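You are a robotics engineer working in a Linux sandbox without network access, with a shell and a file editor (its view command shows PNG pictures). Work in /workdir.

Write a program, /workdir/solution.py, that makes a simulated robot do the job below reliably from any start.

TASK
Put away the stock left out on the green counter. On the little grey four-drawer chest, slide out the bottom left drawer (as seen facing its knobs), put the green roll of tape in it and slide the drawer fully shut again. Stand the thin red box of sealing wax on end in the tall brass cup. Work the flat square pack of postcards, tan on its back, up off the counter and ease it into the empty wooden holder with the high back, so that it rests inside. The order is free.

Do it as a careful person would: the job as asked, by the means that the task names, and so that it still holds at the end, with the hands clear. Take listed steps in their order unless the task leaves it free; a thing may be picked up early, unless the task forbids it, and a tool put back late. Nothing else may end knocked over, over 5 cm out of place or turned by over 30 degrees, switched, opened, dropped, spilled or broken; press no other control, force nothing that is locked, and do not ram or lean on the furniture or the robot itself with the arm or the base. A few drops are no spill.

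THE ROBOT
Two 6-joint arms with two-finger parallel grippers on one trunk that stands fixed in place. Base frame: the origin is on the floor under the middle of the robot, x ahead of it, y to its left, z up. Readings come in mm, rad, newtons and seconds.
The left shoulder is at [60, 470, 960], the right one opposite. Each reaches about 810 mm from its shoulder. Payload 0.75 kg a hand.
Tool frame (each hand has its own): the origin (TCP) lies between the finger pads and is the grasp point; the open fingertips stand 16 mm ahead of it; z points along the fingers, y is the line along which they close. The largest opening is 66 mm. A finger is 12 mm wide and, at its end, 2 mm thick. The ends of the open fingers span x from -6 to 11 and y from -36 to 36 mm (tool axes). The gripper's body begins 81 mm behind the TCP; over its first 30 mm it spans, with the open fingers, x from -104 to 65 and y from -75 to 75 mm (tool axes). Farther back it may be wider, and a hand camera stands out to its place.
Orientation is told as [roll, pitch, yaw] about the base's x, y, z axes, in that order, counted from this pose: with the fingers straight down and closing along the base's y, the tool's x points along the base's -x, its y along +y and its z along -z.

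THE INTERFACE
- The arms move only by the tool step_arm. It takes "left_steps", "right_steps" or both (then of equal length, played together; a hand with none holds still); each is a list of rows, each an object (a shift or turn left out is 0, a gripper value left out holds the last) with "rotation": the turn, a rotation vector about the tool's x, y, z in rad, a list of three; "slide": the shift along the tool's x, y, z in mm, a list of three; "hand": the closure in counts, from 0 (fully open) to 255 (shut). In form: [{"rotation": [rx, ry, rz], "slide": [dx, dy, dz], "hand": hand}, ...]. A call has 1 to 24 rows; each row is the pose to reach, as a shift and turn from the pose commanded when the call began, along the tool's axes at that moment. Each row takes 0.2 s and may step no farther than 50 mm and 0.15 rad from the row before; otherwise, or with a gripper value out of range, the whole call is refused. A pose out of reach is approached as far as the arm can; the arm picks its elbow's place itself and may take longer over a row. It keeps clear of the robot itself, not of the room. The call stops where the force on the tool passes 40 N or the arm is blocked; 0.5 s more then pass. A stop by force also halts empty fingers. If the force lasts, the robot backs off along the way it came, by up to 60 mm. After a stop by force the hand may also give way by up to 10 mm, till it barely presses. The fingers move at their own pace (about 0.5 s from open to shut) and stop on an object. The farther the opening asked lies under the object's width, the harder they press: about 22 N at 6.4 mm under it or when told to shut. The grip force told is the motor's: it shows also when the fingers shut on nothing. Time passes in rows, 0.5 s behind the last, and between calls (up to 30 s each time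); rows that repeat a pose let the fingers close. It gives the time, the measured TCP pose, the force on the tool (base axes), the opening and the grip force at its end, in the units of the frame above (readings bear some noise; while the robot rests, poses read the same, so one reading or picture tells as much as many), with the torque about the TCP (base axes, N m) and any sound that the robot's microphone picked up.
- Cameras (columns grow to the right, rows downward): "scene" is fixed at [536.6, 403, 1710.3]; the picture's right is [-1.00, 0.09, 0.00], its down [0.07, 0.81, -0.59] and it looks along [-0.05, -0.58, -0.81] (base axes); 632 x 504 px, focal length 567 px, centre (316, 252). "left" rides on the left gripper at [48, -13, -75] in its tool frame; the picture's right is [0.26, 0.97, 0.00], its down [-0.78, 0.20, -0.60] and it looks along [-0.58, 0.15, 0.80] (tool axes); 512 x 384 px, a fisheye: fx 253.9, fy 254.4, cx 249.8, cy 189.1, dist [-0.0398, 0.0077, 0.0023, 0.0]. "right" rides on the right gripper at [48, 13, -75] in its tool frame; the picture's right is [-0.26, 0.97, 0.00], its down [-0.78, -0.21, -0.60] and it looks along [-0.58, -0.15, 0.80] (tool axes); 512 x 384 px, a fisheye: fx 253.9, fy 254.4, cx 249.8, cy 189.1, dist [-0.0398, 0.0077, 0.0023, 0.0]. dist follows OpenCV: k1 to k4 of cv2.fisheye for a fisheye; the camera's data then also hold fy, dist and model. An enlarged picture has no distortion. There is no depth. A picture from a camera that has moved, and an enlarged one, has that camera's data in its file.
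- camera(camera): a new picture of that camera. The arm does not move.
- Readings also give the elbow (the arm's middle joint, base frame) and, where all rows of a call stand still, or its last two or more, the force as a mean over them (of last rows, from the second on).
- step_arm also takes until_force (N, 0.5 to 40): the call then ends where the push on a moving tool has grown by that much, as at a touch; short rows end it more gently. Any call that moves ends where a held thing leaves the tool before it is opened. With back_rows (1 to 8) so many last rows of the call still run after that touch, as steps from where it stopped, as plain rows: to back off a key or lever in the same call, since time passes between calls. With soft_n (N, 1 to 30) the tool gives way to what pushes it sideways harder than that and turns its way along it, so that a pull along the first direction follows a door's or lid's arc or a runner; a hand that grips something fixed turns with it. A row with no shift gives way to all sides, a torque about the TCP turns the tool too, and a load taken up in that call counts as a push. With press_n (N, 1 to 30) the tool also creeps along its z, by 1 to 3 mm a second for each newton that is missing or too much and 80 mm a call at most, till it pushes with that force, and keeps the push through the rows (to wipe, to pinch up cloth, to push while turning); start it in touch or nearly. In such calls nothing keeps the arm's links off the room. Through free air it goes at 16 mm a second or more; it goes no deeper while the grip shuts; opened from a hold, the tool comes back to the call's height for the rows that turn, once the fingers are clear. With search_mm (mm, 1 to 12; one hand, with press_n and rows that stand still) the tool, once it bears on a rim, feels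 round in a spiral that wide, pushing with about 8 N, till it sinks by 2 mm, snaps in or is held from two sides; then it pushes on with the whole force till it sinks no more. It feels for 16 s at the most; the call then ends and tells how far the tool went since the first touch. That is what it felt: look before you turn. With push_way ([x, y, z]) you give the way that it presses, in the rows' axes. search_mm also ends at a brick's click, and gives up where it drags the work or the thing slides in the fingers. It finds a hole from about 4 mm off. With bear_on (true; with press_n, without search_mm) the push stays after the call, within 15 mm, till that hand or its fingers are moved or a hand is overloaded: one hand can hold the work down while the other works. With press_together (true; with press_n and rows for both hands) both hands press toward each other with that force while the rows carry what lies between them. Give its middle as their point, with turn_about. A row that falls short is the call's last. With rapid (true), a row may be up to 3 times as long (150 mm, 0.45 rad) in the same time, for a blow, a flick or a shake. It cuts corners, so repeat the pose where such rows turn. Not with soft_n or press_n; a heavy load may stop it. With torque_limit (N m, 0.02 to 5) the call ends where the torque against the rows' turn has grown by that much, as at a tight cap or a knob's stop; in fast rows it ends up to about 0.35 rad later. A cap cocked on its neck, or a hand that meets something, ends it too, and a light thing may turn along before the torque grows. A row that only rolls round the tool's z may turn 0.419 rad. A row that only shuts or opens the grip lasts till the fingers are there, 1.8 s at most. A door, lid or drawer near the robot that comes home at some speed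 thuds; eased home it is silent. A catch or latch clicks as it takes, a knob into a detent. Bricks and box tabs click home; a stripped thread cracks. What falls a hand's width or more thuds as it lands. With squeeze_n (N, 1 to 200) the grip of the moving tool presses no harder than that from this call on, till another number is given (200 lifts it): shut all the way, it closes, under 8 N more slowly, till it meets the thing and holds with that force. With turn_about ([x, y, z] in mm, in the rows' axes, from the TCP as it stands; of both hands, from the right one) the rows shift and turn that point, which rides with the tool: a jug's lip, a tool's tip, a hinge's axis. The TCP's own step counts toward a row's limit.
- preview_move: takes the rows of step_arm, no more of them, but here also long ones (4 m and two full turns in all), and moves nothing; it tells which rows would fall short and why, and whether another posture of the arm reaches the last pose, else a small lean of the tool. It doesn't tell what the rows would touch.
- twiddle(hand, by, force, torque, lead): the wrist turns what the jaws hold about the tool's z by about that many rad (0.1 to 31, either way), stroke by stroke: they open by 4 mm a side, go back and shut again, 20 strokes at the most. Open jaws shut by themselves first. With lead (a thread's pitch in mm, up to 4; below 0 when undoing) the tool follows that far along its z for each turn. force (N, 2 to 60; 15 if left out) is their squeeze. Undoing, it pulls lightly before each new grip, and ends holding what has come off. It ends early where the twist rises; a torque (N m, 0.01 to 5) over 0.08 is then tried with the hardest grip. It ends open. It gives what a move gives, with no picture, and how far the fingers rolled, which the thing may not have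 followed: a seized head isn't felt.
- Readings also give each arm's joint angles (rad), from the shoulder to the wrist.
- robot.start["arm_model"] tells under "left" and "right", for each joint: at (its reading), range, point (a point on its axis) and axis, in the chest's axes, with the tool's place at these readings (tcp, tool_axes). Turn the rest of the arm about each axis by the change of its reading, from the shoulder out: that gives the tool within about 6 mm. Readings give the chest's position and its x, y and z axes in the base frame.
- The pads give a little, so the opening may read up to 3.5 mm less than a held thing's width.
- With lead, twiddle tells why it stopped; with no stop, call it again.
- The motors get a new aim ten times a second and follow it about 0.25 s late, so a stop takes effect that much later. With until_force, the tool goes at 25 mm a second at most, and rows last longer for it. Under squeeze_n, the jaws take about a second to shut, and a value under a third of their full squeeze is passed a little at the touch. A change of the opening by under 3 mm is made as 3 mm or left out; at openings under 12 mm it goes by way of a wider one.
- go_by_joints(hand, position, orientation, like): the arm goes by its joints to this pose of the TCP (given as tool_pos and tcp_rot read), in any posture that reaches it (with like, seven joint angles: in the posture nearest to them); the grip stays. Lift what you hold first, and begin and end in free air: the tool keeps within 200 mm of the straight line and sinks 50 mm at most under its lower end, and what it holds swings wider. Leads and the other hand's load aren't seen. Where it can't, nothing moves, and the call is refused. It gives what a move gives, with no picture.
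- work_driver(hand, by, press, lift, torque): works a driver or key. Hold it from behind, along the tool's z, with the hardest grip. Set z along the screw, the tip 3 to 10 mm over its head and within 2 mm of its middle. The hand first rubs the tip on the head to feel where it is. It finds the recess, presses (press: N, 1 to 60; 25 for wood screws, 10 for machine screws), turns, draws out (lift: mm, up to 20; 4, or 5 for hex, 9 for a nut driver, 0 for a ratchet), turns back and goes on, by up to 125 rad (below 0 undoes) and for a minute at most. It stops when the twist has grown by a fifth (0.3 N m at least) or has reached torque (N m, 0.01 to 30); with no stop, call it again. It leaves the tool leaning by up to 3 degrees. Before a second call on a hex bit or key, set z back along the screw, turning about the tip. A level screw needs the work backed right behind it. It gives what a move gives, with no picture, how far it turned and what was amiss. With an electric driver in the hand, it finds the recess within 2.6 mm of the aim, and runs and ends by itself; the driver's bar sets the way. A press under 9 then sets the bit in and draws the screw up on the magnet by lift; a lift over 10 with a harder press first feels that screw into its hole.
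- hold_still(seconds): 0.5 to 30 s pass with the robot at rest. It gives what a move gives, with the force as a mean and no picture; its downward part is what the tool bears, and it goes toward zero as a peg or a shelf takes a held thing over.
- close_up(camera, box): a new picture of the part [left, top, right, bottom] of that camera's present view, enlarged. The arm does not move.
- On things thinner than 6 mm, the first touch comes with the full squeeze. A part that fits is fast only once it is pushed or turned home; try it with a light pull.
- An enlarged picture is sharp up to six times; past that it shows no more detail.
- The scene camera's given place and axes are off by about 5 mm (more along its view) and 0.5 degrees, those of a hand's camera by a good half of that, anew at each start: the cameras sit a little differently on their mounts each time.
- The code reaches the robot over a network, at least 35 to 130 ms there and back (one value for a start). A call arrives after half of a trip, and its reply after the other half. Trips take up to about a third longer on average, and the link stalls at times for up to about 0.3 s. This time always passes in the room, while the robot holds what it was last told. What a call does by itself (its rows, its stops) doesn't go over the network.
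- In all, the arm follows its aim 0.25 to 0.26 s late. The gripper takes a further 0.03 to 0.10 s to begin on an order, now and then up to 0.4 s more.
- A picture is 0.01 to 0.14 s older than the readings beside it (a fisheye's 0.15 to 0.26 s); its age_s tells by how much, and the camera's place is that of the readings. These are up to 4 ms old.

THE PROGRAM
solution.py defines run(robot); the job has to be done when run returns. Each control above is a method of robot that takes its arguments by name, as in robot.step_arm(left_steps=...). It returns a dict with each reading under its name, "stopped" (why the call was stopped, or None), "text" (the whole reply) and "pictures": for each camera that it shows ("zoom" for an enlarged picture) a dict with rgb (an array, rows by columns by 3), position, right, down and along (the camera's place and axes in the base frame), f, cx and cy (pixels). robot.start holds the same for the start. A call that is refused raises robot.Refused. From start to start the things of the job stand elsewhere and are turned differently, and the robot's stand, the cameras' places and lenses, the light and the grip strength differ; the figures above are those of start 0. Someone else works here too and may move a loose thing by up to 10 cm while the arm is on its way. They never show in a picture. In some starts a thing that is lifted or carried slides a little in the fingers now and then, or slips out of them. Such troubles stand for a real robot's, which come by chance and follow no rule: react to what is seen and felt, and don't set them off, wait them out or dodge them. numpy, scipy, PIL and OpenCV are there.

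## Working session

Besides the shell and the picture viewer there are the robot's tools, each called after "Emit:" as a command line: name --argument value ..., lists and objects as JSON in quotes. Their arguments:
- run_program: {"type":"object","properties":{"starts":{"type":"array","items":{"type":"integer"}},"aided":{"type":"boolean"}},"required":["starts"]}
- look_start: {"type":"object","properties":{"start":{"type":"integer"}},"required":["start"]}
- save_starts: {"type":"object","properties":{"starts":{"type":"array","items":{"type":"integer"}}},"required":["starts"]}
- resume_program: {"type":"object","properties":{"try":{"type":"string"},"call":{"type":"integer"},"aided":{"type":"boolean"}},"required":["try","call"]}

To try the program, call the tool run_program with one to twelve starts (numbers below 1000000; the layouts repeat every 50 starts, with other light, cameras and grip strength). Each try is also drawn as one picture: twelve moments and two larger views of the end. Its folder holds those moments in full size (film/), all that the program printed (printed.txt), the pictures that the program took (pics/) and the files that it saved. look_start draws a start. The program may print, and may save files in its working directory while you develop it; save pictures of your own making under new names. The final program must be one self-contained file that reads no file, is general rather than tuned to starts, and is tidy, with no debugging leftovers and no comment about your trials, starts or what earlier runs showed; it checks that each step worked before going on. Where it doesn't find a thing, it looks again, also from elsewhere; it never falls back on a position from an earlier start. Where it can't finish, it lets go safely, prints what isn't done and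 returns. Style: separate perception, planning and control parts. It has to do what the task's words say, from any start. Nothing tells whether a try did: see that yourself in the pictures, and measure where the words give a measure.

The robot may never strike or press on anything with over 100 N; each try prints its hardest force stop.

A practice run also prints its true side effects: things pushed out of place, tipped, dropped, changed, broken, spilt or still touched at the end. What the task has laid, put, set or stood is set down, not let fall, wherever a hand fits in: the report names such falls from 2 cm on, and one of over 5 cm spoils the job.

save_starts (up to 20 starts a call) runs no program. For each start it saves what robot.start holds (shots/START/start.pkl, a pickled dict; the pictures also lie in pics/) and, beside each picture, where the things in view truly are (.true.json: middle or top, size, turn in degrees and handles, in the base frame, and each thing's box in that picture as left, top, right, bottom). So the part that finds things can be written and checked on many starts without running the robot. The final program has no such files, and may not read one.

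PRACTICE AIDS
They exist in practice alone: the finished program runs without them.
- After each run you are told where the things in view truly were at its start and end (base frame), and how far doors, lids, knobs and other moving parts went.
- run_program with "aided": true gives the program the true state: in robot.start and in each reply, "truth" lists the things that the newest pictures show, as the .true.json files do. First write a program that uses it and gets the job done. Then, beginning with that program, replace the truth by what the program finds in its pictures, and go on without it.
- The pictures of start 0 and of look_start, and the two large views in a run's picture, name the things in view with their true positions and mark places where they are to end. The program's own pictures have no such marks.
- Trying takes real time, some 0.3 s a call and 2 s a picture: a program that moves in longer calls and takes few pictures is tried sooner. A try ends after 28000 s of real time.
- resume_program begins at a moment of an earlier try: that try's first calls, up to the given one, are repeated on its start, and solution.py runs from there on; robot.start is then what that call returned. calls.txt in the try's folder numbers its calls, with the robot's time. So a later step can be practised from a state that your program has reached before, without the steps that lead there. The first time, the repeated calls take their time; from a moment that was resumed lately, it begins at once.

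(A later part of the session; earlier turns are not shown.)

```bash
cd /workdir/dev; cat parts/p1_geometry.py parts/p2_models.py
```

```text
"""Puts the stock on the shop counter away: wax into the cup, tape into the drawer, cards into the holder.

Parts, in order: geometry, the models of robot and things, perception, planning, control, the job.
Lengths are in mm, angles in rad unless a name says degrees; poses are 4 x 4 matrices in the base frame.
"""
import collections
import functools
import itertools

import cv2
import numpy as np
from scipy.spatial.transform import Rotation


class Setback(Exception):
    """A step did not work out; the job may look again and retry it."""


# ======================================================================================================
# Geometry
# ======================================================================================================

X, Y, Z = np.eye(3)
inverse = np.linalg.inv


def length(vectors):
    return np.linalg.norm(vectors, axis=-1)


def unit(vectors):
    return vectors / (length(vectors)[..., None] + 1e-12)


def pose(place=(0, 0, 0), rotation=np.eye(3)):
    """A pose, or a stack of them if either argument is a stack."""
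    place, rotation = np.asarray(place, float), np.asarray(rotation, float)
    result = np.zeros(np.broadcast_shapes(place.shape[:-1], rotation.shape[:-2]) + (4, 4))
    result[..., :3, :3], result[..., :3, 3], result[..., 3, 3] = rotation, place, 1
    return result


def shift(x=0, y=0, z=0):
    return pose(np.stack(np.broadcast_arrays(x, y, z), -1))


def turn(axis, angle):
    """Rotation matrices about the coordinate axis numbered 0, 1 or 2."""
    angle = np.asarray(angle, float)
    i, j = (axis + 1) % 3, (axis + 2) % 3
    result = np.zeros(angle.shape + (3, 3))
    result[..., axis, axis] = 1
    result[..., i, i] = result[..., j, j] = np.cos(angle)
    result[..., j, i], result[..., i, j] = np.sin(angle), -np.sin(angle)
    return result


def spin(axis, degrees):
    return pose(rotation=turn(axis, np.radians(degrees)))


def carry(frame, points):
    """Points given in a frame, or in each of a stack of frames, as seen from outside it."""
    return np.asarray(points, float) @ np.swapaxes(frame[..., :3, :3], -1, -2) + frame[..., None, :3, 3]


def from_twist(twist):
    return pose(twist[:3], Rotation.from_rotvec(twist[3:]).as_matrix())


def to_twist(frame):
    return np.r_[frame[:3, 3], Rotation.from_matrix(frame[:3, :3]).as_rotvec()]


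def adjoint(frame):
    """Maps a twist in the frame's axes to the same twist about the outer origin."""
    rotation = frame[:3, :3]
    return np.block([[rotation, np.cross(frame[:3, 3], rotation.T).T], [np.zeros((3, 3)), rotation]])


def apart(first, second):
    """Distance and angle between two poses."""
    twist = to_twist(inverse(first) @ second)
    return length(twist[:3]), length(twist[3:])


def between(first, last, step=6.0):
    """Evenly spaced poses along the straight way from the first (left out) to the last."""
    twist = to_twist(inverse(first) @ last)
    count = int(max(length(twist[:3]), 200 * length(twist[3:])) / step) + 1
    return np.array([first @ from_twist(twist * k / count) for k in range(1, count + 1)])


def azimuth(vector):
    return np.degrees(np.arctan2(vector[..., 1], vector[..., 0]))


def grid(*axes):
    """All combinations of the axes' values, one array for each axis."""
    return [values.ravel() for values in np.meshgrid(*axes, indexing="ij")]


# ======================================================================================================
# Models: the robot
# ======================================================================================================

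FINGERS_DOWN = np.diag([-1.0, 1, -1])
WRIST_TO_TOOL = np.array([[0.0, 0, 1], [0, 1, 0], [-1, 0, 0]])
UPPER_ARM, FOREARM, HAND_LENGTH = np.array([60.0, 0, 300]), 300.0, 199.8
JOINT_LOW = np.array([-2.95, -1.7, 0.42, -2.95, 0.2, -2.95])
JOINT_HIGH = np.array([2.95, 1.15, 3.0, 2.95, 2.12, 2.95])
FULL_GAP = 66.0
FINGERTIP = 16.0

# Sections through a finger: z, least and greatest x, least and greatest distance from the pad's plane.
FINGER = np.array([[16, -1.5, 9, 0, 2.5], [-17, -12.5, 15.5, 2, 15], [-32, -18, 18, 4, 21.5],
                   [-37, -20, 21.5, 5, 31], [-50, -25, 24, 6, 31], [-81, -30, 20, 8, 33]])


def aim(heading, pitch, roll=0):
    """Tool turned to a heading, pitched below the horizon and rolled from camera-below, all in degrees."""
    return spin(2, heading) @ spin(1, np.asarray(pitch) - 90) @ pose(rotation=FINGERS_DOWN) @ spin(2, roll)


def finger_balls():
    balls = []
    for z in (14.5, 11, 7, 2, -4, -11, -19, -29, -41, -55, -70):
        x0, x1, y0, y1 = (np.interp(-z, -FINGER[:, 0], column) for column in FINGER.T[1:])
        radius = (y1 - y0) / 2
        balls += [(x, y0 + radius, z, radius) for x in np.linspace(x0 + 0.7 * radius, x1 - 0.7 * radius, 3)]
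    return np.array(balls)


FINGER_BALLS = finger_balls()


class Arm:
    """Kinematics and bulk of one arm. The methods take stacks of joint angles or poses, too."""

    def __init__(self, side):
        self.sign = 1 if side == "right" else -1
        self.shoulder = np.array([60.0, -470 * self.sign, 960])
        right, along = unit(np.array([-0.256 * self.sign, 0.967, 0])), np.array([-0.576, -0.153 * self.sign, 0.803])
        down = unit(np.cross(along, right))
        self.camera = pose((48, 13 * self.sign, -75), np.c_[right, down, np.cross(right, down)])
        self.body = np.array([(0, y, -97, 26) for y in (-55, -28, 0, 28, 55)]
                             + [(-45, 0, -115, 20), (-82, 0, -107, 33), (48, 13 * self.sign, -90, 20),
                                (0, 0, -135, 32), (0, 0, -170, 35), (0, 0, -200, 42)], float)

    def from_reading(self, angles):
        return np.array(angles)[[0, 1, 3, 4, 5, 6]] * [self.sign, 1, 1, self.sign, 1, self.sign]

    def chain(self, q):
        """Elbow, wrist, tool pose and the six joint axes."""
        waist = turn(2, q[..., 0])
        upper = waist @ turn(1, q[..., 1])
        fore = upper @ turn(1, q[..., 2] - np.pi / 2) @ turn(0, q[..., 3])
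        hand = fore @ turn(1, q[..., 4])
        elbow = self.shoulder + upper @ UPPER_ARM
        wrist = elbow + fore[..., 0] * FOREARM
        tool = pose(wrist + hand[..., 0] * HAND_LENGTH, hand @ turn(0, q[..., 5]) @ WRIST_TO_TOOL)
        return elbow, wrist, tool, (waist[..., 2], waist[..., 1], waist[..., 1], fore[..., 0], fore[..., 1], hand[..., 0])

    def tool(self, q):
        return self.chain(q)[2]

    def jacobian(self, q):
        """The tool's twist about the base's origin for each joint."""
        elbow, wrist, _, axes = self.chain(q)
        pivots = [self.shoulder, self.shoulder, elbow, wrist, wrist, wrist]
        return np.c_[np.cross(pivots, axes), axes].T

    def solve(self, tool):
        """Joint angles for a tool pose, elbow up and wrist bent down; out of reach they break the limits."""
        wrist = tool[..., :3, 3] - tool[..., :3, 2] * HAND_LENGTH - self.shoulder
        upper, crook = length(UPPER_ARM), np.arctan2(UPPER_ARM[0], UPPER_ARM[2])
        bend = np.arccos(np.clip((length(wrist) ** 2 - upper ** 2 - FOREARM ** 2) / (2 * upper * FOREARM), -1, 1))
        waist = np.arctan2(wrist[..., 1], wrist[..., 0])
        lean = (np.arctan2(length(wrist[..., :2]), wrist[..., 2]) - crook
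                - np.arctan2(FOREARM * np.sin(bend), upper + FOREARM * np.cos(bend)))
        fore = turn(2, waist) @ turn(1, lean + bend + crook - np.pi / 2)
        rest = np.swapaxes(fore, -1, -2) @ tool[..., :3, :3] @ WRIST_TO_TOOL.T
        return np.stack([waist, lean, bend + crook, np.arctan2(rest[..., 1, 0], -rest[..., 2, 0]),
                         np.arccos(np.clip(rest[..., 0, 0], -1, 1)), np.arctan2(rest[..., 0, 1], rest[..., 0, 2])], -1)

    @staticmethod
    def leeway(q):
        """How far the joints are from their nearest limit."""
        return np.minimum(q - JOINT_LOW, JOINT_HIGH - q).min(-1)

    def hand_balls(self, gap):
        finger = FINGER_BALLS + [0, gap / 2, 0, 0]
        return np.r_[finger, finger * [1, -1, 1, 1], self.body]

    def link_balls(self, q):
        """Centres and radii of balls that cover the upper arm and the forearm."""
        elbow, wrist = (point[..., None, :] for point in self.chain(q)[:2])
        upper, fore = np.linspace(0, 0.85, 6)[:, None], np.linspace(0, 0.85, 7)[:, None]
        centres = np.concatenate([self.shoulder + (elbow - self.shoulder) * upper, elbow + (wrist - elbow) * fore], -2)
        return centres, np.array([42.0] * 6 + [50] + [38] * 6)

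    def dead_band(self, q):
        """How far the joints rest from their command after moving up and after moving down."""
        elbow, wrist, tool, _ = self.chain(q)
        weights = 0.9 * elbow + 0.7 * wrist + 0.8 * (wrist + 80 * tool[:3, 2]) - 2.4 * self.shoulder
        load = (weights[0] * np.cos(q[0]) + weights[1] * np.sin(q[0])) / 100
        sag = np.array([0, 5.3 + 2.2 * load, 7, 0, 1, 0])
        friction = np.array([3.2, 12.6 + 0.86 * abs(load), 9.5, 4, 4.5, 4])
        return np.array([sag - friction, sag + friction]) / 1000


ARMS = {side: Arm(side) for side in ("left", "right")}
OTHER = {"left": "right", "right": "left"}


# ======================================================================================================
# Models: the things
# ======================================================================================================

class Shape:
    """A thing in its own frame: solids (boxes, upright tubes) and the edges that show in a picture."""

    def __init__(self):
        self.boxes, self.tubes = np.zeros((0, 2, 3)), []
        self.lines, self.rings, self.walls, self.knobs = [], [], [], []
        self.paint = np.zeros((0, 3))

    def solid(self, low, high):
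        self.boxes = np.r_[self.boxes, [[low, high]]]
        return self

    def line(self, *corners):
        self.lines += [(np.array(a, float), np.array(b, float)) for a, b in zip(corners, corners[1:])]
        return self

    def frame(self, x0, x1, y0, y1, z):
        return self.line((x0, y0, z), (x1, y0, z), (x1, y1, z), (x0, y1, z), (x0, y0, z))

    def edges(self, low, high):
        for z in (low[2], high[2]):
            self.frame(low[0], high[0], low[1], high[1], z)
        for x, y in itertools.product((low[0], high[0]), (low[1], high[1])):
            self.line((x, y, low[2]), (x, y, high[2]))
        return self

    def block(self, low, high):
        return self.edges(low, high).solid(low, high)

    def knob(self, centre):
        self.knobs.append(centre)
        return self.solid(centre - [2.5, 3, 3], centre + [KNOB_OUT, 3, 3])

    def round_solid(self, middle, inner, outer, bottom, top):
        self.tubes.append((np.array(middle, float), inner, outer, bottom, top))
        return self

    def tube(self, inner, outer, bottom, top):
        self.rings += [(outer, bottom), (outer, top)]
        self.walls.append((outer, bottom, top))
        return self.round_solid((0, 0), inner, outer, bottom, top)

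    def painted(self, xs, ys, zs):
        """Marks points that show the thing's own colour from any side."""
        self.paint = np.stack(grid(xs, ys, zs), -1).astype(float)
        return self

    def outline(self, eye, step):
        """Points on the edges as seen from the eye, hidden ones included, and the edges' directions."""
        points, ways = [], []
        lines = list(self.lines)
        for radius, bottom, top in self.walls:
            if length(eye[:2]) > radius:
                for angle in np.arctan2(eye[1], eye[0]) + np.array([1, -1]) * np.arccos(radius / length(eye[:2])):
                    foot = radius * turn(2, angle)[:, 0]
                    lines.append((foot + bottom * Z, foot + top * Z))
        for a, b in lines:
            count = max(1, int(length(b - a) / step))
            points.append(a + (b - a) * ((np.arange(count) + 0.5) / count)[:, None])
            ways.append(np.tile(unit(b - a), (count, 1)))
        circles = [(z * Z, radius, X, Y) for radius, z in self.rings]
        for centre in self.knobs:
            sight = unit((eye - centre) / KNOB_SQUASH)
            across = unit(np.cross(sight, Z))
            circles.append((centre, KNOB_RADIUS, across * KNOB_SQUASH, np.cross(sight, across) * KNOB_SQUASH))
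        for centre, radius, u, v in circles:
            angles = np.linspace(0, 2 * np.pi, max(10, int(6.3 * radius / step)), endpoint=False)[:, None]
            points.append(centre + radius * (u * np.cos(angles) + v * np.sin(angles)))
            ways.append(v * np.cos(angles) - u * np.sin(angles))
        return np.concatenate(points), np.concatenate(ways)

    def hides(self, points, eye):
        """Which points the solids cover from the eye."""
        sight = eye - points
        sight = np.where(np.abs(sight) < 1e-6, 1e-6, sight)
        a, b = (self.boxes[:, :1] + 0.4 - points) / sight, (self.boxes[:, 1:] - 0.4 - points) / sight
        hidden = (np.maximum(np.minimum(a, b).max(-1), 0) < np.minimum(np.maximum(a, b).min(-1), 1)).any(0)
        square = (sight[:, :2] ** 2).sum(1)
        for middle, inner, outer, bottom, top in self.tubes:
            flat, radii = points[:, :2] - middle, np.array([[inner + 0.6], [outer - 0.6]])
            mixed = (flat * sight[:, :2]).sum(1)
            root = mixed ** 2 - square * ((flat ** 2).sum(1) - radii ** 2)
            along = (np.multiply.outer([1, -1], np.sqrt(np.maximum(root, 0))) - mixed) / square
            z = points[:, 2] + along * sight[:, 2]
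            hidden |= ((root > 0) & (along > 0) & (along < 1) & (z > bottom + 0.3) & (z < top - 0.3)).any((0, 1))
        return hidden

    def distance(self, points):
        """Signed distance from the solids."""
        excesses = [np.abs(points - (low + high) / 2) - (high - low) / 2 for low, high in self.boxes]
        excesses += [np.stack([np.abs(length(points[..., :2] - middle) - (inner + outer) / 2) - (outer - inner) / 2,
                               np.abs(points[..., 2] - (bottom + top) / 2) - (top - bottom) / 2], -1)
                     for middle, inner, outer, bottom, top in self.tubes]
        excesses += [length(points - centre)[..., None] - KNOB_RADIUS for centre in self.knobs]
        return np.min([length(np.maximum(e, 0)) + np.minimum(e.max(-1), 0) for e in excesses], axis=0)


COUNTER_TOP = 860.0
COUNTER_DEPTH, COUNTER_WIDTH = 550.0, 1300.0
WAX_HALF = np.array([7.0, 54, 23])
PACK_HALF = np.array([52.5, 50, 3.5])
TAPE_INNER, TAPE_OUTER, TAPE_HALF = 14.6, 21.6, 7.5
CUP_INNER, CUP_OUTER, CUP_FLOOR, CUP_HEIGHT = 40.5, 43.0, 4.0, 100.0
HOLDER_HALF, HOLDER_WALL = np.array([62.5, 52.5]), 4.5
HOLDER_FLOOR, HOLDER_RIM, HOLDER_BACK = 5.0, 30.0, 82.5
CHEST_FRONT = -36.0
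KNOB_OUT, KNOB_RADIUS, KNOB_SQUASH = 10.0, 5.8, np.array([0.7, 1, 1])
KNOB = np.array([-KNOB_OUT, 0, 34.5])
DRAWER_SIZE, DRAWER_WALL, DRAWER_FLOOR, DRAWER_RIM, DRAWER_TRAVEL = (66.0, 68.6), 2.0, 8.0, 64.0, 50.0
DRAWER_SHUT = shift(CHEST_FRONT, 38, 0)


def counter_shape():
    """From the top's front right corner: the counter, the wall, the till, the lamp and what else stands there."""
    shape = Shape().frame(0, COUNTER_DEPTH, 0, COUNTER_WIDTH, 0)
    shape.line((100, 940, 2), (440, 940, 2), (440, 940, 82), (100, 940, 82), (100, 940, 2))
    shape.solid((0, 0, -800), (COUNTER_DEPTH, COUNTER_WIDTH, 0)).solid((560, -300, -100), (700, 1500, 900))
    shape.solid((88, 940, 0), (440, 1280, 115)).solid((330, 960, 100), (435, 1260, 215))
    shape.solid((55, 1060, 20), (88, 1170, 70))
    shape.round_solid((373, 120), 0, 85, 0, 35).solid((350, 110, 30), (458, 130, 330))
    shape.solid((220, 110, 330), (458, 130, 456)).round_solid((188, 120), 0, 38, 395, 456)
    shape.round_solid((168, 120), 0, 60, 345, 395).round_solid((160, 120), 0, 80, 300, 345)
    shape.solid((398, 350, 0), (512, 408, 270))
    return shape.round_solid((487, 480), 0, 42, 0, 70).round_solid((440, 840), 0, 25, 0, 57)


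def chest_shape():
    """From the middle of the footprint, knobs toward -x; the bottom left drawer is a thing of its own."""
    front, back = CHEST_FRONT, -CHEST_FRONT
    shape = Shape().edges((front, -78, 0), (back, 78, 135)).painted((-25, 25), (-60, 0, 60), (30, 110))
    shape.solid((front, -78, 0), (back, 2, 135)).solid((front, -78, 65.5), (back, 78, 135))
    shape.solid((front, 74, 0), (back, 78, 135)).solid((back - 4, -78, 0), (back, 78, 135))
    for y, z in ((-38, 0), (-38, 65.5), (38, 65.5)):
        shape.knob(KNOB + [front, y, z])
    return shape


def drawer_shape():
    """From the foot of the middle of the drawer's face."""
    (x, y), wall, low, high = DRAWER_SIZE, DRAWER_WALL, DRAWER_FLOOR - 3, DRAWER_RIM
    shape = Shape().edges((0, -y / 2, low), (x, y / 2, high)).knob(KNOB)
    shape.solid((0, -y / 2, low), (wall, y / 2, high)).solid((x - wall, -y / 2, low), (x, y / 2, high))
    shape.solid((0, -y / 2, low), (x, wall - y / 2, high)).solid((0, y / 2 - wall, low), (x, y / 2, high))
    return shape.solid((0, -y / 2, low), (x, y / 2, DRAWER_FLOOR))


def holder_shape():
    """From the middle of the footprint, the high back toward +y."""
    (x, y), wall = HOLDER_HALF, HOLDER_WALL
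    shape = Shape().frame(-x, x, -y, y, 0).frame(-x, x, y - wall, y, HOLDER_BACK)
    shape.line((-x, y - wall, HOLDER_RIM), (-x, -y, HOLDER_RIM), (x, -y, HOLDER_RIM), (x, y - wall, HOLDER_RIM))
    for side in (-x, x):
        shape.line((side, -y, 0), (side, -y, HOLDER_RIM)).line((side, y, 0), (side, y, HOLDER_BACK))
        shape.line((side, y - wall, HOLDER_RIM), (side, y - wall, HOLDER_BACK))
    shape.solid((-x, -y, 0), (wall - x, y, HOLDER_RIM)).solid((x - wall, -y, 0), (x, y, HOLDER_RIM))
    shape.solid((-x, -y, 0), (x, wall - y, HOLDER_RIM)).solid((-x, y - wall, 0), (x, y, HOLDER_BACK))
    return shape.solid((-x, -y, 0), (x, y, HOLDER_FLOOR)).painted((-50, -17, 17, 50), (-40, 0, 40), (18,))


def cup_shape():
    shape = Shape().tube(CUP_INNER, CUP_OUTER, 0, CUP_HEIGHT).solid((-30, -30, 0), (30, 30, CUP_FLOOR))
    return shape.painted((-22, 22), (-22, 22), (15, 50, 85))


def tape_shape():
    shape = Shape().tube(TAPE_INNER, TAPE_OUTER, -TAPE_HALF, TAPE_HALF)
    shape.rings += [(TAPE_INNER, -TAPE_HALF), (TAPE_INNER, TAPE_HALF)]
    return shape.painted((-12.8, 12.8), (-12.8, 12.8), (-4, 4))


def finger_shape(gap):
    """The straight edges of both fingers that their own camera sees against the room."""
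    shape = Shape()
    corners = np.array([(-23.37, 6.2, -48), (-1.02, 0.14, 14.97), (8.64, 0.61, 16.1), (15.35, 14.58, -17)])
    for sign in (1, -1):
        shape.line(*(corners + [0, gap / 2, 0]) * [1, sign, 1])
    return shape


ROBOT_STAND = Shape().solid((-220, -600, 733), (180, 600, 833)).solid((-150, -40, 800), (-70, 40, 1600))
SHAPES = {
    "counter": counter_shape(), "chest": chest_shape(), "drawer": drawer_shape(), "holder": holder_shape(),
    "cup": cup_shape(), "tape": tape_shape(),
    "wax": Shape().block(-WAX_HALF, WAX_HALF).painted((0,), (-45, -22, 0, 22, 45), (-14, 0, 14)),
    "pack": Shape().block(-PACK_HALF, PACK_HALF).painted((-42, -14, 14, 42), (-40, 0, 40), (0,)),
}
```

```bash
cd /workdir/dev; cat parts/p3_perception.py
```

```text
# ======================================================================================================
# Perception: what is believed about the arms, the cameras and the things
# ======================================================================================================

PLAY = np.array([3, 2, 3, 7, 6.5, 8]) / 1000
JOINT_DOUBT = np.array([20, 12, 15, 45, 35, 45]) / 1000
FLEX_DOUBT = np.array([1.5] * 3 + [0.005] * 3)
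ON_COUNTER = np.array([10, 10, 0.2, 0.002, 0.002, 0.15])


class Belief:
    """A Kalman filter over joint offsets, backlash, camera mounts and the poses of the things.

    Each frame hangs on a parent (None is the base) by an anchor pose, which a twist in the state corrects.
    The tools hang on their arms. Joint readings are only the motors' angles, so they need correcting too.
    """

    def __init__(self, start):
        self.blocks, self.mean, self.cov = {}, np.zeros(0), np.zeros((0, 0))
        self.ties, self.motors, self.slack, self.gap = {}, {}, {}, {}
        self.missing = set()
        scene = start["pictures"]["scene"]
        axes = Rotation.from_matrix(np.c_[scene["right"], scene["down"], scene["along"]]).as_matrix()
        self._add("scene camera", [5, 5, 9, 0.008, 0.008, 0.008])
        self.ties["scene camera"] = None, pose(scene["position"], axes)
        for side, arm in ARMS.items():
            self._add(side, FLEX_DOUBT)
            self._add(side + " joints", JOINT_DOUBT)
            self._add(side + " play", [0.35])
            self._add(side + " camera", [2, 2, 3.5, 0.005, 0.005, 0.005])
            self.ties[side + " camera"] = side, arm.camera
            self.motors[side], self.slack[side] = arm.from_reading(start[side + "_joint angles"]), np.zeros(6)
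            self.gap[side] = start[side + "_opening"]
        for name in SHAPES:
            self._add(name, np.zeros(6))

    def _add(self, name, doubt):
        self.blocks[name] = slice(len(self.mean), len(self.mean) + len(doubt))
        self.mean = np.r_[self.mean, np.zeros(len(doubt))]
        self.cov = np.diag(np.r_[np.diag(self.cov), np.square(doubt)])

    def __getitem__(self, name):
        return self.frame(name)[0]

    def things(self):
        return [name for name in SHAPES if name in self.ties]

    def knows(self, name):
        return name in self.ties and name not in self.missing

    def places(self):
        return {name: self[name] for name in self.things() if name not in self.missing}

    def held(self, side):
        return next((name for name in self.things() if self.ties[name][0] == side), None)

    def state(self, name):
        return self.mean[self.blocks[name]]

    def save(self):
        return self.mean.copy(), self.cov.copy(), dict(self.ties), set(self.missing)

    def restore(self, saved):
        self.mean, self.cov, self.ties, self.missing = (part.copy() for part in saved)

    def play(self, side):
        return PLAY * np.clip(1.3 + self.state(side + " play"), 0.3, 2.5)

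    def links(self, side):
        """The true joint angles."""
        return self.motors[side] + self.state(side + " joints") - self.play(side) * self.slack[side]

    def frame(self, name):
        """A frame's pose and how its twist about the base's origin changes with the state."""
        motion = np.zeros((6, len(self.mean)))
        if name in ARMS:
            where, jacobian = ARMS[name].tool(self.links(name)), ARMS[name].jacobian(self.links(name))
            motion[:, self.blocks[name + " joints"]] = jacobian
            motion[:, self.blocks[name + " play"]] = -jacobian @ (PLAY * self.slack[name])[:, None]
        else:
            parent, where = self.ties[name]
            if parent:
                above, motion = self.frame(parent)
                where = above @ where
        where = where @ from_twist(self.state(name))
        motion[:, self.blocks[name]] += adjoint(where)
        return where, motion

    def put(self, name, where, doubt=ON_COUNTER, parent=None):
        """Starts afresh on a thing; its pose and the doubt about it are in the parent's axes."""
        block = self.blocks[name]
        self.ties[name] = parent, where
        self.missing.discard(name)
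        self.mean[block] = self.cov[block] = self.cov[:, block] = 0
        self.loosen(name, doubt)

    def loosen(self, name, doubt):
        into_own = adjoint(pose(rotation=self.ties[name][1][:3, :3].T))
        self.cov[self.blocks[name], self.blocks[name]] += into_own @ np.diag(np.square(doubt)) @ into_own.T

    def moved(self, side, motors):
        """Takes in new motor angles: gears change flank, and what was learnt about the flex fades."""
        change = motors - self.motors[side]
        self.slack[side] = np.clip(self.slack[side] + change / self.play(side), -1, 1)
        self.motors[side] = motors
        block, kept = self.blocks[side], np.exp(-length(change) / 1.5)
        self.mean[block] *= kept
        self.cov[block] *= kept
        self.cov[:, block] *= kept
        self.cov[block, block] += np.diag((1 - kept ** 2) * FLEX_DOUBT ** 2)

    def balls(self, side):
        """Centres and radii of the balls that cover an arm and its hand."""
        hand = ARMS[side].hand_balls(self.gap[side])
        centres, radii = ARMS[side].link_balls(self.links(side))
        return np.r_[centres, carry(self[side], hand[:, :3])], np.r_[radii, hand[:, 3]]


# ======================================================================================================
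# Perception: pictures
# ======================================================================================================

class View:
    """One picture with its lens, the parts of it that the robot covers, and its edges."""

    TURNS = 12

    def __init__(self, camera, picture, belief):
        self.camera, self.rgb = camera, np.asarray(picture["rgb"])
        self.focal = np.array([picture["f"], picture.get("fy", picture["f"])])
        self.centre = np.array([picture["cx"], picture["cy"]])
        self.fisheye = picture["dist"] if picture.get("model") == "fisheye" else None
        self.size = np.array(self.rgb.shape[1::-1])
        red, green, blue = np.log(self.rgb.astype(np.float32) + 15).transpose(2, 0, 1)
        self.tones = np.dstack([(red + green + blue) / 3, 2 * (red - green), blue - (red + green) / 2])
        self.pose = belief[camera + " camera"]
        self.blind = self._blind_parts(belief)
        self._edge_distances, self._nearness = None, {}

    def project(self, points):
        local = (points - self.pose[:3, 3]) @ self.pose[:3, :3]
        if self.fisheye is None:
            return self.centre + self.focal * local[..., :2] / np.maximum(local[..., 2:], 1)
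        angle = np.arctan2(length(local[..., :2]), local[..., 2])[..., None]
        bent = angle * (1 + sum(k * angle ** (2 * n + 2) for n, k in enumerate(self.fisheye)))
        return self.centre + self.focal * bent * unit(local[..., :2])

    def slopes(self, points):
        """How each point's pixel moves with the point, as points x 2 x 3."""
        return np.stack([self.project(points + 0.1 * axis) - self.project(points) for axis in (X, Y, Z)], -1) / 0.1

    def normals(self, points, ways):
        along = unit(self.project(points + 0.5 * ways) - self.project(points))
        return along[..., ::-1] * [-1, 1]

    def lookup(self, image, pixels):
        column, row = np.moveaxis(np.clip(np.rint(pixels), 0, self.size - 1).astype(int), -1, 0)
        return image[row, column]

    def shows(self, points):
        return ~self.lookup(self.blind, self.project(points))

    def pixel_size(self, point):
        return length(point - self.pose[:3, 3]) / self.focal[0]

    def silhouette(self, shape, where):
        """A mask of the pixels that a thing covers."""
        mask = np.zeros(self.rgb.shape[:2], np.uint8)
        points = carry(where, shape.outline(np.zeros(3), 12)[0])
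        points = points[(points - self.pose[:3, 3]) @ self.pose[:3, 2] > 0]
        if len(points) > 2:
            cv2.fillConvexPoly(mask, cv2.convexHull(np.clip(self.project(points), -5000, 5000).astype(np.int32)), 1)
        return mask > 0

    def _blind_parts(self, belief):
        blind = np.zeros(self.rgb.shape[:2], np.uint8)
        for side in ARMS:
            if side == self.camera:
                self._draw_fingers(blind, belief[side], belief.gap[side])
                continue
            for centre, radius in zip(*belief.balls(side)):
                if (centre - self.pose[:3, 3]) @ self.pose[:3, 2] > radius:
                    middle = np.clip(self.project(centre), -5000, 5000).astype(int)
                    cv2.circle(blind, tuple(middle.tolist()), int((radius + 2) / self.pixel_size(centre)), 1, -1)
        if self.fisheye is not None:
            rows, columns = np.indices(blind.shape)
            blind[np.hypot(columns - self.centre[0], rows - self.centre[1]) > 268] = 1
        blind[[0, -1]] = blind[:, [0, -1]] = 1
        return cv2.dilate(blind, np.ones((7, 7), np.uint8)) > 0

    def _draw_fingers(self, blind, tool, gap):
        corners = np.array([(x, y + gap / 2, z) for z, *xy in FINGER for x in xy[:2] for y in xy[2:]])
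        mix = np.linspace(0, 1, 6)[:, None, None, None]
        for sign, first in itertools.product((1, -1), range(0, len(corners) - 4, 4)):
            piece = corners[first:first + 8] * [1, sign, 1]
            cloud = (piece[:, None] * mix + piece * (1 - mix)).reshape(-1, 3)
            cv2.fillConvexPoly(blind, cv2.convexHull(np.rint(self.project(carry(tool, cloud))).astype(np.int32)), 1)

    def edges_across(self, points, normals, reach):
        """Offsets and strengths of the edges met along each point's normal, within the reach in pixels."""
        steps = np.arange(-reach - 3, reach + 3.01, 0.5)
        pixels, profile = self.project(points), 0
        for aside in (-1.5, 0, 1.5):
            path = (pixels + aside * normals[:, ::-1] * [1, -1])[:, None] + steps[:, None] * normals[:, None]
            profile = profile + cv2.remap(self.tones, path.astype(np.float32), None, cv2.INTER_LINEAR,
                                          borderMode=cv2.BORDER_REPLICATE) / 3
        taps = np.arange(-4, 5) / 2
        kernel = taps * np.exp(-taps ** 2)
        change = length(cv2.filter2D(profile, -1, (kernel / (kernel @ taps))[None].astype(np.float32)))
        before, here, after = change[:, 5:-7], change[:, 6:-6], change[:, 7:-5]
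        peak = (here > before) & (here >= after)
        offsets = steps[6:-6] + peak * 0.25 * (before - after) / np.minimum(before - 2 * here + after, -1e-9)
        return offsets, peak * here ** 2 / (here ** 2 + 0.04 ** 2)

    def edge_match(self, pixels, normals, spread):
        """For each pixel, how much nearer than usual an edge with that normal lies."""
        spread = int(np.clip(round(spread), 2, 12))
        if spread not in self._nearness:
            near = np.exp(-0.5 * (self._distances() / spread) ** 2)
            near -= np.array([cv2.blur(layer, (12 * spread + 1,) * 2) for layer in near])
            self._nearness[spread] = near * ~self.blind
        layer = np.rint(np.arctan2(normals[:, 1], normals[:, 0]) / np.pi * self.TURNS).astype(int) % self.TURNS
        column, row = np.moveaxis(np.clip(np.rint(pixels), 0, self.size - 1).astype(int), -1, 0)
        return self._nearness[spread][layer, row, column]

    def _distances(self):
        if self._edge_distances is None:
            smooth = cv2.GaussianBlur(self.tones, (0, 0), 0.9)
            dx, dy = cv2.Sobel(smooth, cv2.CV_32F, 1, 0) / 8, cv2.Sobel(smooth, cv2.CV_32F, 0, 1) / 8
            xx, xy, yy = (dx * dx).sum(2), (dx * dy).sum(2), (dy * dy).sum(2)
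            angle = np.arctan2(2 * xy, xx - yy) / 2
            strength = np.sqrt((xx + yy + np.hypot(xx - yy, 2 * xy)) / 2)
            rows, columns = np.indices(angle.shape, np.float32)
            edge = strength > 0.03
            for sign in (1, -1):
                edge &= strength >= cv2.remap(strength, columns + sign * np.cos(angle), rows + sign * np.sin(angle),
                                              cv2.INTER_LINEAR)
            layers = [edge & (np.cos(2 * (angle - k * np.pi / self.TURNS)) > np.cos(0.5)) for k in range(self.TURNS)]
            self._edge_distances = np.array([cv2.distanceTransform((~layer).astype(np.uint8), cv2.DIST_L2, 3)
                                             for layer in layers])
        return self._edge_distances


# ======================================================================================================
# Perception: fitting the models to a picture
# ======================================================================================================

MODEL_DOUBT = np.array([0.4] * 3 + [0.003] * 3)
FEWEST_POINTS = 8


def own_outline(view, shape, where, spacing=5):
    """A thing's edge points and directions that it doesn't hide itself."""
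    eye = carry(inverse(where), [view.pose[:3, 3]])[0]
    step = 12 if shape is SHAPES["counter"] else max(2.0, spacing * view.pixel_size(where[:3, 3]))
    points, ways = shape.outline(eye, step)
    facing = ~shape.hides(points, eye)
    return carry(where, points[facing]), ways[facing] @ where[:3, :3].T


def uncovered(view, points, places, but):
    """Which points no other thing hides."""
    free = np.ones(len(points), bool)
    for name, where in places.items():
        if name != but:
            local = carry(inverse(where), np.r_[points, [view.pose[:3, 3]]])
            free &= ~SHAPES[name].hides(local[:-1], local[-1])
    return free


class Sighting:
    """The edges of one thing, or of a camera's own fingers, as the belief expects them in a picture."""

    def __init__(self, belief, view, name, places):
        self.name, self.support = name, 0.0
        self.roughness = (MODEL_DOUBT * (3 if name == "counter" else 1)) ** 2
        where, motion = belief.frame(name)
        points, ways = own_outline(view, finger_shape(belief.gap[name]) if name in ARMS else SHAPES[name], where)
        seen = uncovered(view, points, places, name) & (name in ARMS or view.shows(points))
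        self.share = seen.sum() / max(len(seen), 1)
        self.points, self.normals = points[seen], view.normals(points[seen], ways[seen])
        if len(self.points) >= FEWEST_POINTS:
            middle = self.points.mean(0)
            slopes = view.slopes(self.points)
            self.flow = np.concatenate([slopes, np.cross((self.points - middle)[:, None], slopes)], -1)
            self.link = adjoint(pose(-middle)) @ (motion - belief.frame(view.camera + " camera")[1])

    def rate(self, matches):
        """Sets the support from each point's match; edges must be borne out in both directions of the picture."""
        spread = self.normals.T @ self.normals + 2 * np.eye(2)
        borne = (self.normals.T * matches) @ self.normals + 2 * matches.mean() * np.eye(2)
        self.support = np.sqrt(matches.mean() * max(np.linalg.eigvals(np.linalg.solve(spread, borne)).real.min(), 0))


def sightings(belief, view, names):
    view.pose = belief[view.camera + " camera"]
    places = belief.places()
    found = [Sighting(belief, view, name, places) for name in names]
    return [sighting for sighting in found if len(sighting.points) >= FEWEST_POINTS]


def fit(belief, view, names, guess=0, reaches=(7, 4, 2)):
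    """Updates the belief so that the named things' edges meet the picture's; gives their sightings."""
    prior, size = belief.mean.copy(), len(belief.mean)
    belief.mean += guess
    for reach in reaches:
        parts = sightings(belief, view, names)
        edges = [view.edges_across(part.points, part.normals, reach + 2) for part in parts]
        rows = [np.einsum("pi,pij->pj", part.normals, part.flow) for part in parts]
        twists = np.zeros((len(parts), 6))
        for width in np.geomspace(reach / 2, max(reach / 4, 0.7), 4):
            information, pull, terms = np.zeros((size, size)), np.zeros(size), []
            for part, (offsets, strengths), row, twist in zip(parts, edges, rows, twists):
                match = strengths * np.exp(-0.5 * ((offsets - (row @ twist)[:, None]) / width) ** 2)
                best = np.arange(len(row)), match.argmax(1)
                part.rate(match[best])
                weight = match[best] / (match[best] + 0.15) / 1.5 ** 2
                stiffness = row.T @ (row * weight[:, None])
                softened = inverse(np.eye(6) + stiffness * part.roughness)
                terms.append((softened @ stiffness, softened @ row.T @ (weight * offsets[best])))
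                information += part.link.T @ terms[-1][0] @ part.link
                pull += part.link.T @ terms[-1][1]
            system = np.eye(size) + belief.cov @ information
            step = np.linalg.solve(system, belief.cov @ pull + prior - belief.mean)
            twists = [part.link @ step + part.roughness * (force - stiffness @ part.link @ step)
                      for part, (stiffness, force) in zip(parts, terms)]
        belief.mean += step
    cov = np.linalg.solve(system, belief.cov)
    belief.cov = (cov + cov.T) / 2
    view.pose = belief[view.camera + " camera"]
    return {part.name: part for part in parts}


def rough_guesses(belief, view, names, count=3):
    """Changes of state that bring the edges near the picture's, sought where the belief is least sure."""
    parts = sightings(belief, view, names)
    if not parts:
        return [0]
    flow = np.concatenate([part.flow[::2] @ part.link for part in parts])
    pixels = np.concatenate([view.project(part.points[::2]) for part in parts])
    normals = np.concatenate([part.normals[::2] for part in parts])
    variances, axes = np.linalg.eigh(belief.cov)
    root = axes * np.sqrt(np.maximum(variances, 0))
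    _, spreads, ways = np.linalg.svd(flow.reshape(-1, len(root)) @ root / np.sqrt(len(flow)), full_matrices=False)
    if spreads[0] < 1.5:
        return [0]
    counts = np.minimum(np.rint(3 * spreads[:3] / 4.5), 10)
    sigmas = np.stack(grid(*(np.arange(-n, n + 1) * 3 / max(n, 1) for n in counts)), -1)
    changes = root @ ways[:3].T
    scores = view.edge_match(pixels + np.einsum("pij,gj->gpi", flow @ changes, sigmas), normals, 4).mean(1)
    scores -= 0.004 * (sigmas ** 2).sum(1)
    guesses = []
    while len(guesses) < count and scores.max() > -1:
        best = sigmas[scores.argmax()]
        guesses.append(changes @ best)
        scores[length((sigmas - best) * spreads[:3]) < 9] = -1
    return guesses


def best_fit(belief, view, names):
    """Fits from several rough guesses and keeps the fit that most edges bear out."""
    before, outcomes = belief.save(), []
    for guess in rough_guesses(belief, view, names):
        belief.restore(before)
        parts = fit(belief, view, names, guess)
        outcomes.append((sum(part.support * len(part.points) for part in parts.values()), parts, belief.save()))
    _, parts, after = max(outcomes, key=lambda outcome: outcome[0])
    belief.restore(after)
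    view.pose = belief[view.camera + " camera"]
    return parts
```

```bash
cd /workdir/dev; cat parts/p4_search.py parts/p5_planning.py
```

```text
# ======================================================================================================
# Perception: finding things anywhere on the counter
# ======================================================================================================

# Lowest and highest brightness, redness and blueness, counted from the counter's own.
COLOURS = {
    "chest": ((-1.1, 0.12, -0.2), (0.5, 0.5, 0.08)),
    "holder": ((-2.2, 0.5, -0.52), (0.15, 1.4, 0.08)),
    "cup": ((-1.8, 0.05, -1.2), (0.1, 1.45, -0.27)),
    "pack": ((-0.5, 0.05, -0.35), (1.2, 1.15, 0.3)),
    "wax": ((-1.8, 0.7, -0.8), (0.3, 2.4, -0.15)),
    "tape": ((-1.2, 0.04, -0.3), (1.0, 0.55, 0.28)),
}
# The ways a thing can rest on the counter, the usual one first, each with the turns that tell apart.
POSTURES = {
    "chest": [(np.eye(4), range(-20, 21, 5))],
    "holder": [(np.eye(4), range(0, 360, 6))],
    "cup": [(np.eye(4), [0])],
    "pack": [(shift(z=PACK_HALF[2]), range(0, 180, 6))],
    "wax": [(shift(z=WAX_HALF[2]), range(0, 180, 6)), (shift(z=WAX_HALF[0]) @ spin(1, 90), range(0, 180, 6)),
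            (shift(z=WAX_HALF[1]) @ spin(0, 90), range(0, 180, 15))],
    "tape": [(shift(z=TAPE_HALF), [0]), (shift(z=TAPE_OUTER) @ spin(0, 90), range(0, 180, 15))],
}
EVEN_SUPPORT = 0.33
ENOUGH_EVIDENCE = 0.12


def find_counter(belief, views, xs, ys):
    """Places the counter, which stands square in front of the robot, at the best of these spots for its corner."""
    spots = np.stack(grid(xs, ys, [COUNTER_TOP]), -1)
    scores, tiles = np.zeros(len(spots)), spots[:, 0] // 50 * 1000 + spots[:, 1] // 50
    for view, tile in itertools.product(views, np.unique(tiles)):
        group = spots[tiles == tile]
        points, ways = own_outline(view, SHAPES["counter"], pose(group.mean(0)))
        pixels = view.project(points + (group - group.mean(0))[:, None])
        match = view.edge_match(pixels, view.normals(points, ways), 3)
        lengthwise = np.abs(ways[:, 1]) > 0.5
        shown = ~view.lookup(view.blind, pixels[:, lengthwise])
        scores[tiles == tile] += match[:, lengthwise].sum(1) / (shown.sum(1) + 20) + match[:, ~lengthwise].sum(1) / 50
    belief.put("counter", pose(spots[scores.argmax()]), [15, 15, 0.2, 0.001, 0.001, 0.01])


def relative_tones(belief, view):
    """The picture's tones less those of the bare counter in it, or None if hardly any of that shows."""
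    top = carry(belief["counter"], np.stack(grid(np.arange(10, 400, 15), np.arange(100, 940, 15), [0.5]), -1))
    top = top[view.shows(top)]
    bare = top[uncovered(view, top, belief.places(), None)]
    tones = cv2.blur(view.tones, (3, 3))
    return tones - np.median(view.lookup(tones, view.project(bare)), axis=0) if len(bare) > 15 else None


class Search:
    """Weighs and seeks things in pictures taken at one time, by their colours and their edges."""

    def __init__(self, belief, views):
        self.belief, self.views = belief, views
        self.tones = {view: relative_tones(belief, view) for view in views}

    def coloured(self, view, name):
        low, high = COLOURS[name]
        return ((self.tones[view] > low) & (self.tones[view] < high)).all(-1)

    def evidence(self, name, by_colour=True):
        """Fits a thing to the pictures; above zero they speak for its pose, below zero against it."""
        total = 0.0
        for view in self.views:
            sighting = fit(self.belief, view, [name], reaches=(5, 2)).get(name)
            if sighting is None:
                continue
            merit = sighting.support
            if by_colour and self.tones[view] is not None:
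                points = carry(self.belief[name], SHAPES[name].paint)
                points = points[view.shows(points) & uncovered(view, points, self.belief.places(), name)]
                if len(points) > 2:
                    merit *= min(1, 0.3 + view.lookup(self.coloured(view, name), view.project(points)).mean())
            total += sighting.share * min(1, len(sighting.points) / 25) * (merit - EVEN_SUPPORT)
        return total

    def weigh(self, name, where=None):
        """The evidence for a thing's believed pose, or for another one; the belief stays as it is."""
        before = self.belief.save()
        if where is not None:
            self.belief.put(name, where)
        outcome = self.evidence(name), self.belief[name]
        self.belief.restore(before)
        return outcome

    def choose(self, name, poses, doubt, parent):
        """Puts a thing at the likeliest of these poses, the first being favoured, and gives the evidence for it."""
        before, outcomes = self.belief.save(), []
        for where in poses:
            self.belief.restore(before)
            self.belief.put(name, where, doubt, parent)
            for view in self.views:
                best_fit(self.belief, view, [name])
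            outcomes.append((self.evidence(name, by_colour=False) - 0.04 * bool(outcomes), self.belief.save()))
        evidence, after = max(outcomes, key=lambda outcome: outcome[0])
        self.belief.restore(after)
        return evidence

    def seek(self, name, tumbled):
        """The best evidence for any resting pose of a thing, and that pose."""
        poses = [where for view in self.views if self.tones[view] is not None
                 for posture in POSTURES[name][:None if tumbled else 1]
                 for where in self._candidates(view, name, *posture)]
        return max((self.weigh(name, where) for where in poses), key=lambda outcome: outcome[0], default=(0.0, None))

    def _candidates(self, view, name, posture, yaws, count=3):
        view.pose = self.belief[view.camera + " camera"]
        spots = carry(self.belief["counter"], np.stack(grid(np.arange(0, 520, 4), np.arange(60, 940, 4), [0]), -1))
        hidden = view.blind.copy()
        others = {other: where for other, where in self.belief.places().items() if other != name}
        for other, where in others.items():
            if other != "counter":
                hidden |= view.silhouette(SHAPES[other], where)
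        coloured = self.coloured(view, name) & ~hidden
        probes = posture[:3, 3] + np.array([[-18, 0, 0], [0, 0, 0], [18, 0, 0]]) if name == "tape" else \
            carry(posture, SHAPES[name].paint.mean(0, keepdims=True))
        spots = spots[view.lookup(coloured, view.project(spots[:, None] + probes)).any(1)]
        for other, where in others.items():
            spots = spots[SHAPES[other].distance(carry(inverse(where), spots + 15 * Z)) > 6]
        found = [entry for yaw in yaws
                 for entry in self._score(view, SHAPES[name], spin(2, yaw) @ posture, spots, coloured, hidden)]
        chosen = []
        for _, where in sorted(found, key=lambda entry: -entry[0]):
            if len(chosen) < count and all(max(np.array(apart(where, other)) / (15, 0.3)) > 1 for other in chosen):
                chosen.append(where)
        return chosen

    @staticmethod
    def _score(view, shape, posture, spots, coloured, hidden):
        """The best spot for a posture, and its score, in each part of the counter that has the thing's colour."""
        pixels = view.project(spots[:, None] + carry(posture, shape.paint))
        share = view.lookup(coloured, pixels).mean(1) / np.maximum(1 - view.lookup(hidden, pixels).mean(1), 0.4)
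        spots, share = spots[share > 0.65], share[share > 0.65]
        tiles = spots[:, 0] // 80 * 1000 + spots[:, 1] // 80
        for tile in np.unique(tiles):
            group = spots[tiles == tile]
            middle = group.mean(0)
            points, ways = own_outline(view, shape, pose(middle) @ posture, spacing=7)
            match = view.edge_match(view.project(points + (group - middle)[:, None]), view.normals(points, ways),
                                    3.5 / view.pixel_size(middle))
            scores = match.mean(1) + 0.2 * share[tiles == tile]
            yield scores.max(), pose(group[scores.argmax()]) @ posture


class Eyes:
    """Takes pictures and keeps the belief in line with them."""

    def __init__(self, robot, belief):
        self.robot, self.belief = robot, belief
        self.tumbled, self.stowed = set(), set()

    def first_look(self):
        """Finds the counter and the things in the start's pictures and calibrates the hand cameras on the fingers."""
        belief, pictures = self.belief, self.robot.start["pictures"]
        for side in ARMS:
            best_fit(belief, View(side, pictures[side], belief), [side])
        views = [View(camera, pictures[camera], belief) for camera in ("scene", *ARMS)]
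        untouched = belief.save()
        find_counter(belief, views[:1], np.arange(150, 450, 5), np.arange(-900, -350, 5))
        self.take_in(views[:1], COLOURS)
        self.track(views[1:])
        x, y = belief["counter"][:2, 3]
        find_counter(belief, views, x + np.arange(-72, 73, 4), y + np.arange(-150, 150, 4))
        places = belief.places()
        belief.restore(untouched)
        for name, where in places.items():
            belief.put(name, where)
        self.take_in(views, COLOURS)

    def look(self, *cameras, watch=(), closely=None):
        """Looks with the cameras, the scene camera enlarged on a point if one is given; gives the views."""
        views = [self.view(camera, closely) for camera in cameras]
        self.take_in(views, watch)
        return views

    def locate(self, views, name, poses, doubt, parent=None):
        """Settles where a thing is that doesn't simply lie on the counter; see Search.choose."""
        return Search(self.belief, views).choose(name, poses, doubt, parent)

    def view(self, camera, closely=None):
        if camera != "scene" or closely is None:
            return View(camera, self.robot.camera(camera=camera)["pictures"][camera], self.belief)
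        whole = View(camera, self.robot.start["pictures"][camera], self.belief)
        half = np.minimum(np.array([175, 140]) / whole.pixel_size(closely), whole.size / 2)
        middle = np.clip(whole.project(closely), half, whole.size - half)
        reply = self.robot.close_up(camera=camera, box=[int(edge) for edge in np.r_[middle - half, middle + half]])
        return View(camera, reply["pictures"]["zoom"], self.belief)

    def track(self, views):
        """Fits all known things to each picture, leaving out those that it doesn't bear out; gives their names."""
        belief, doubtful = self.belief, set()
        for view in views:
            before = belief.save()
            parts = best_fit(belief, view, list(belief.places()))
            weak = {name for name, part in parts.items() if part.support < EVEN_SUPPORT}
            if weak:
                belief.restore(before)
                best_fit(belief, view, [name for name in parts if name not in weak])
            doubtful |= weak
        return doubtful

    def take_in(self, views, watch=()):
        """Updates the belief. Watched, doubtful and missing things are sought anew; gives the evidence for each."""
        belief, before = self.belief, self.belief.save()
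        doubtful = self.track(views)
        search, evidence, changes = Search(belief, views), {}, {}
        for name in COLOURS:
            loose = name not in self.stowed and belief.ties.get(name, (None,))[0] is None
            if not loose or belief.knows(name) and name not in doubtful and name not in watch:
                continue
            evidence[name] = search.weigh(name)[0] if belief.knows(name) else 0.0
            better, where = search.seek(name, name in self.tumbled)
            if better > max(ENOUGH_EVIDENCE, 1.15 * evidence[name] + 0.04):
                evidence[name], changes[name] = better, where
                belief.put(name, where)
            elif evidence[name] < -0.06:
                changes[name] = None
                belief.missing.add(name)
        if changes:
            belief.restore(before)
            for name, where in changes.items():
                if where is None:
                    belief.missing.add(name)
                else:
                    belief.put(name, where)
            self.track(views)
        return evidence


# ======================================================================================================
# Planning: room to move, and ways through it
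# ======================================================================================================

BODY_MARGIN = 8.0
ARM_MARGIN = 15.0
TRAVEL_MARGIN = 22.0
AMPLE = 30.0
JOINT_REACH = np.array([600, 600, 450, 170, 200, 110])


def joint_line(corners, step):
    """Joint angles along straight lines through the corners (the first left out), about a step of the hand apart."""
    return np.concatenate([np.linspace(a, b, int(length((b - a) * JOINT_REACH) / step) + 2)[1:]
                           for a, b in zip(corners, corners[1:])])


class Room:
    """What one arm has to keep clear of, with its fingers opened to a gap and with or without what it holds."""

    def __init__(self, belief, side, gap=None, load=True, ignore=()):
        self.belief, self.side, self.arm = belief, side, ARMS[side]
        self.flex = from_twist(belief.state(side))
        held = belief.held(side)
        self.balls = self.arm.hand_balls(belief.gap[side] if gap is None else gap)
        self.balls[-len(self.arm.body):, 3] += BODY_MARGIN
        if held and load:
            skin = carry(inverse(belief[side]) @ belief[held], SHAPES[held].outline(np.zeros(3), 7)[0])
            self.balls = np.r_[self.balls, np.c_[skin, np.zeros(len(skin))]]
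        centres, radii = belief.balls(OTHER[side])
        self.obstacles = [ROBOT_STAND.distance]
        if OTHER[side] not in ignore:
            self.obstacles.append(lambda points: (length(points[..., None, :] - centres) - radii).min(-1) - ARM_MARGIN)
        self.obstacles += [lambda points, shape=SHAPES[name], into=inverse(where): shape.distance(carry(into, points))
                           for name, where in belief.places().items() if name not in (*ignore, held)]

    def joints(self, tools):
        return self.arm.solve(tools @ inverse(self.flex))

    def clearance(self, q):
        """The least distance from anything, for each row of joint angles."""
        links, link_radii = self.arm.link_balls(q)
        centres = np.concatenate([links, carry(self.arm.tool(q) @ self.flex, self.balls[:, :3])], -2)
        radii = np.r_[link_radii + BODY_MARGIN, self.balls[:, 3]]
        middles = centres.mean(0)
        reaches = radii + length(centres - middles).max(0) + AMPLE
        clearance = np.full(len(q), AMPLE)
        for distance in self.obstacles:
            near = distance(middles) < reaches
            if near.any():
                clearance = np.minimum(clearance, (distance(centres[:, near]) - radii[near]).min(-1))
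        return clearance

    def ease(self, *stages):
        """For each candidate, the least of its stages' clearances and joint leeways (0.01 rad counts as 1 mm)."""
        joints = [self.joints(tools) for tools in stages]
        ease = 100 * np.min([self.arm.leeway(q) for q in joints], axis=0)
        for q in joints:
            open_still = np.flatnonzero(ease > 0)
            for first in range(0, len(open_still), 400):
                chunk = open_still[first:first + 400]
                ease[chunk] = np.minimum(ease[chunk], self.clearance(q[chunk]))
        return ease

    def run(self, tools, ways, margin, most, step=4.0):
        """How far each tool pose can go along its way with this ease; below zero if it lacks that from the start."""
        spare = self.ease(tools) - margin
        run, going = np.minimum(spare, 0), np.flatnonzero(spare > 0)
        for distance in np.arange(step, most + step, step):
            ahead = self.ease(pose(distance * ways[going]) @ tools[going]) - margin
            run[going] += step * spare[going] / (spare[going] - np.minimum(ahead, 0))
            spare[going] = ahead
            going = going[ahead > 0]
        return run

    def route(self, goal):
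        """Corners of a free way in joint space from where the arm is to the goal; straight if that will do."""
        start, chance = self.belief.links(self.side), np.random.default_rng(0)
        ways = [[start, goal]]
        for spread, count in itertools.product((0.12, 0.25, 0.45), (1, 2)):
            for _ in range(60):
                mixes = np.sort(chance.uniform(0, 1, (count, 1)), axis=0)
                vias = start + (goal - start) * mixes + spread * (chance.normal(size=(count, 6)) - np.eye(6)[1])
                if self.arm.leeway(vias).min() > 0:
                    ways.append([start, *vias, goal])
        ways.sort(key=lambda corners: length(np.diff(corners, axis=0) * JOINT_REACH).sum())
        ends = self.clearance(np.array([start, goal]))
        for corners in ways:
            path = joint_line(corners, 25)
            from_ends = length((path[:, None] - [start, goal]) * JOINT_REACH)
            if (self.clearance(path) > np.minimum((ends - 2 + 0.15 * from_ends).min(1), TRAVEL_MARGIN)).all():
                return corners
        raise Setback(f"the {self.side} arm has no free way")


def optimise(merit, bounds, rounds=10, count=160):
    """The best values within their bounds and their merit, by the cross-entropy method; merit takes an array of each."""
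    chance, (low, high) = np.random.default_rng(0), np.transpose(bounds)
    samples = chance.uniform(low, high, (8 * count, len(low)))
    for _ in range(rounds):
        merits = merit(*samples.T)
        best = samples[np.argsort(-merits)[:count // 8]]
        fresh = chance.multivariate_normal(best[:count // 16].mean(0), 1.5 * np.atleast_2d(np.cov(best.T)), count)
        samples = np.r_[best[:count // 16], np.clip(fresh, low, high)]
    return merits.max(), best[0]


def best_plan(what, merit, bounds, *choices):
    """The choices and values, in that order, with the most merit; only merit above zero will do."""
    outcomes = [(*optimise(functools.partial(merit, *chosen), bounds), chosen) for chosen in itertools.product(*choices)]
    most, values, chosen = max(outcomes, key=lambda outcome: outcome[0])
    if most <= 0:
        raise Setback(f"there is no room to {what}")
    return (*chosen, *values)


def rated(ease, cost, enough=8.0):
    """Merit of a candidate: more for ease up to enough, less for cost, and not above zero without room."""
    return np.where(ease > 0, np.maximum(100 + 2 * np.minimum(ease, enough) - cost, 1), ease)


def heading_to(side, point):
    return azimuth(point - ARMS[side].shoulder)


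def backed(tools, distance):
    return tools @ shift(z=-distance)


def raised(poses, height):
    return shift(z=height) @ poses


def pinch(depth=0):
    """The tool's pose from a point that lies between its pads, this far behind the fingertips."""
    return shift(-3.5, 0, depth - FINGERTIP)
```

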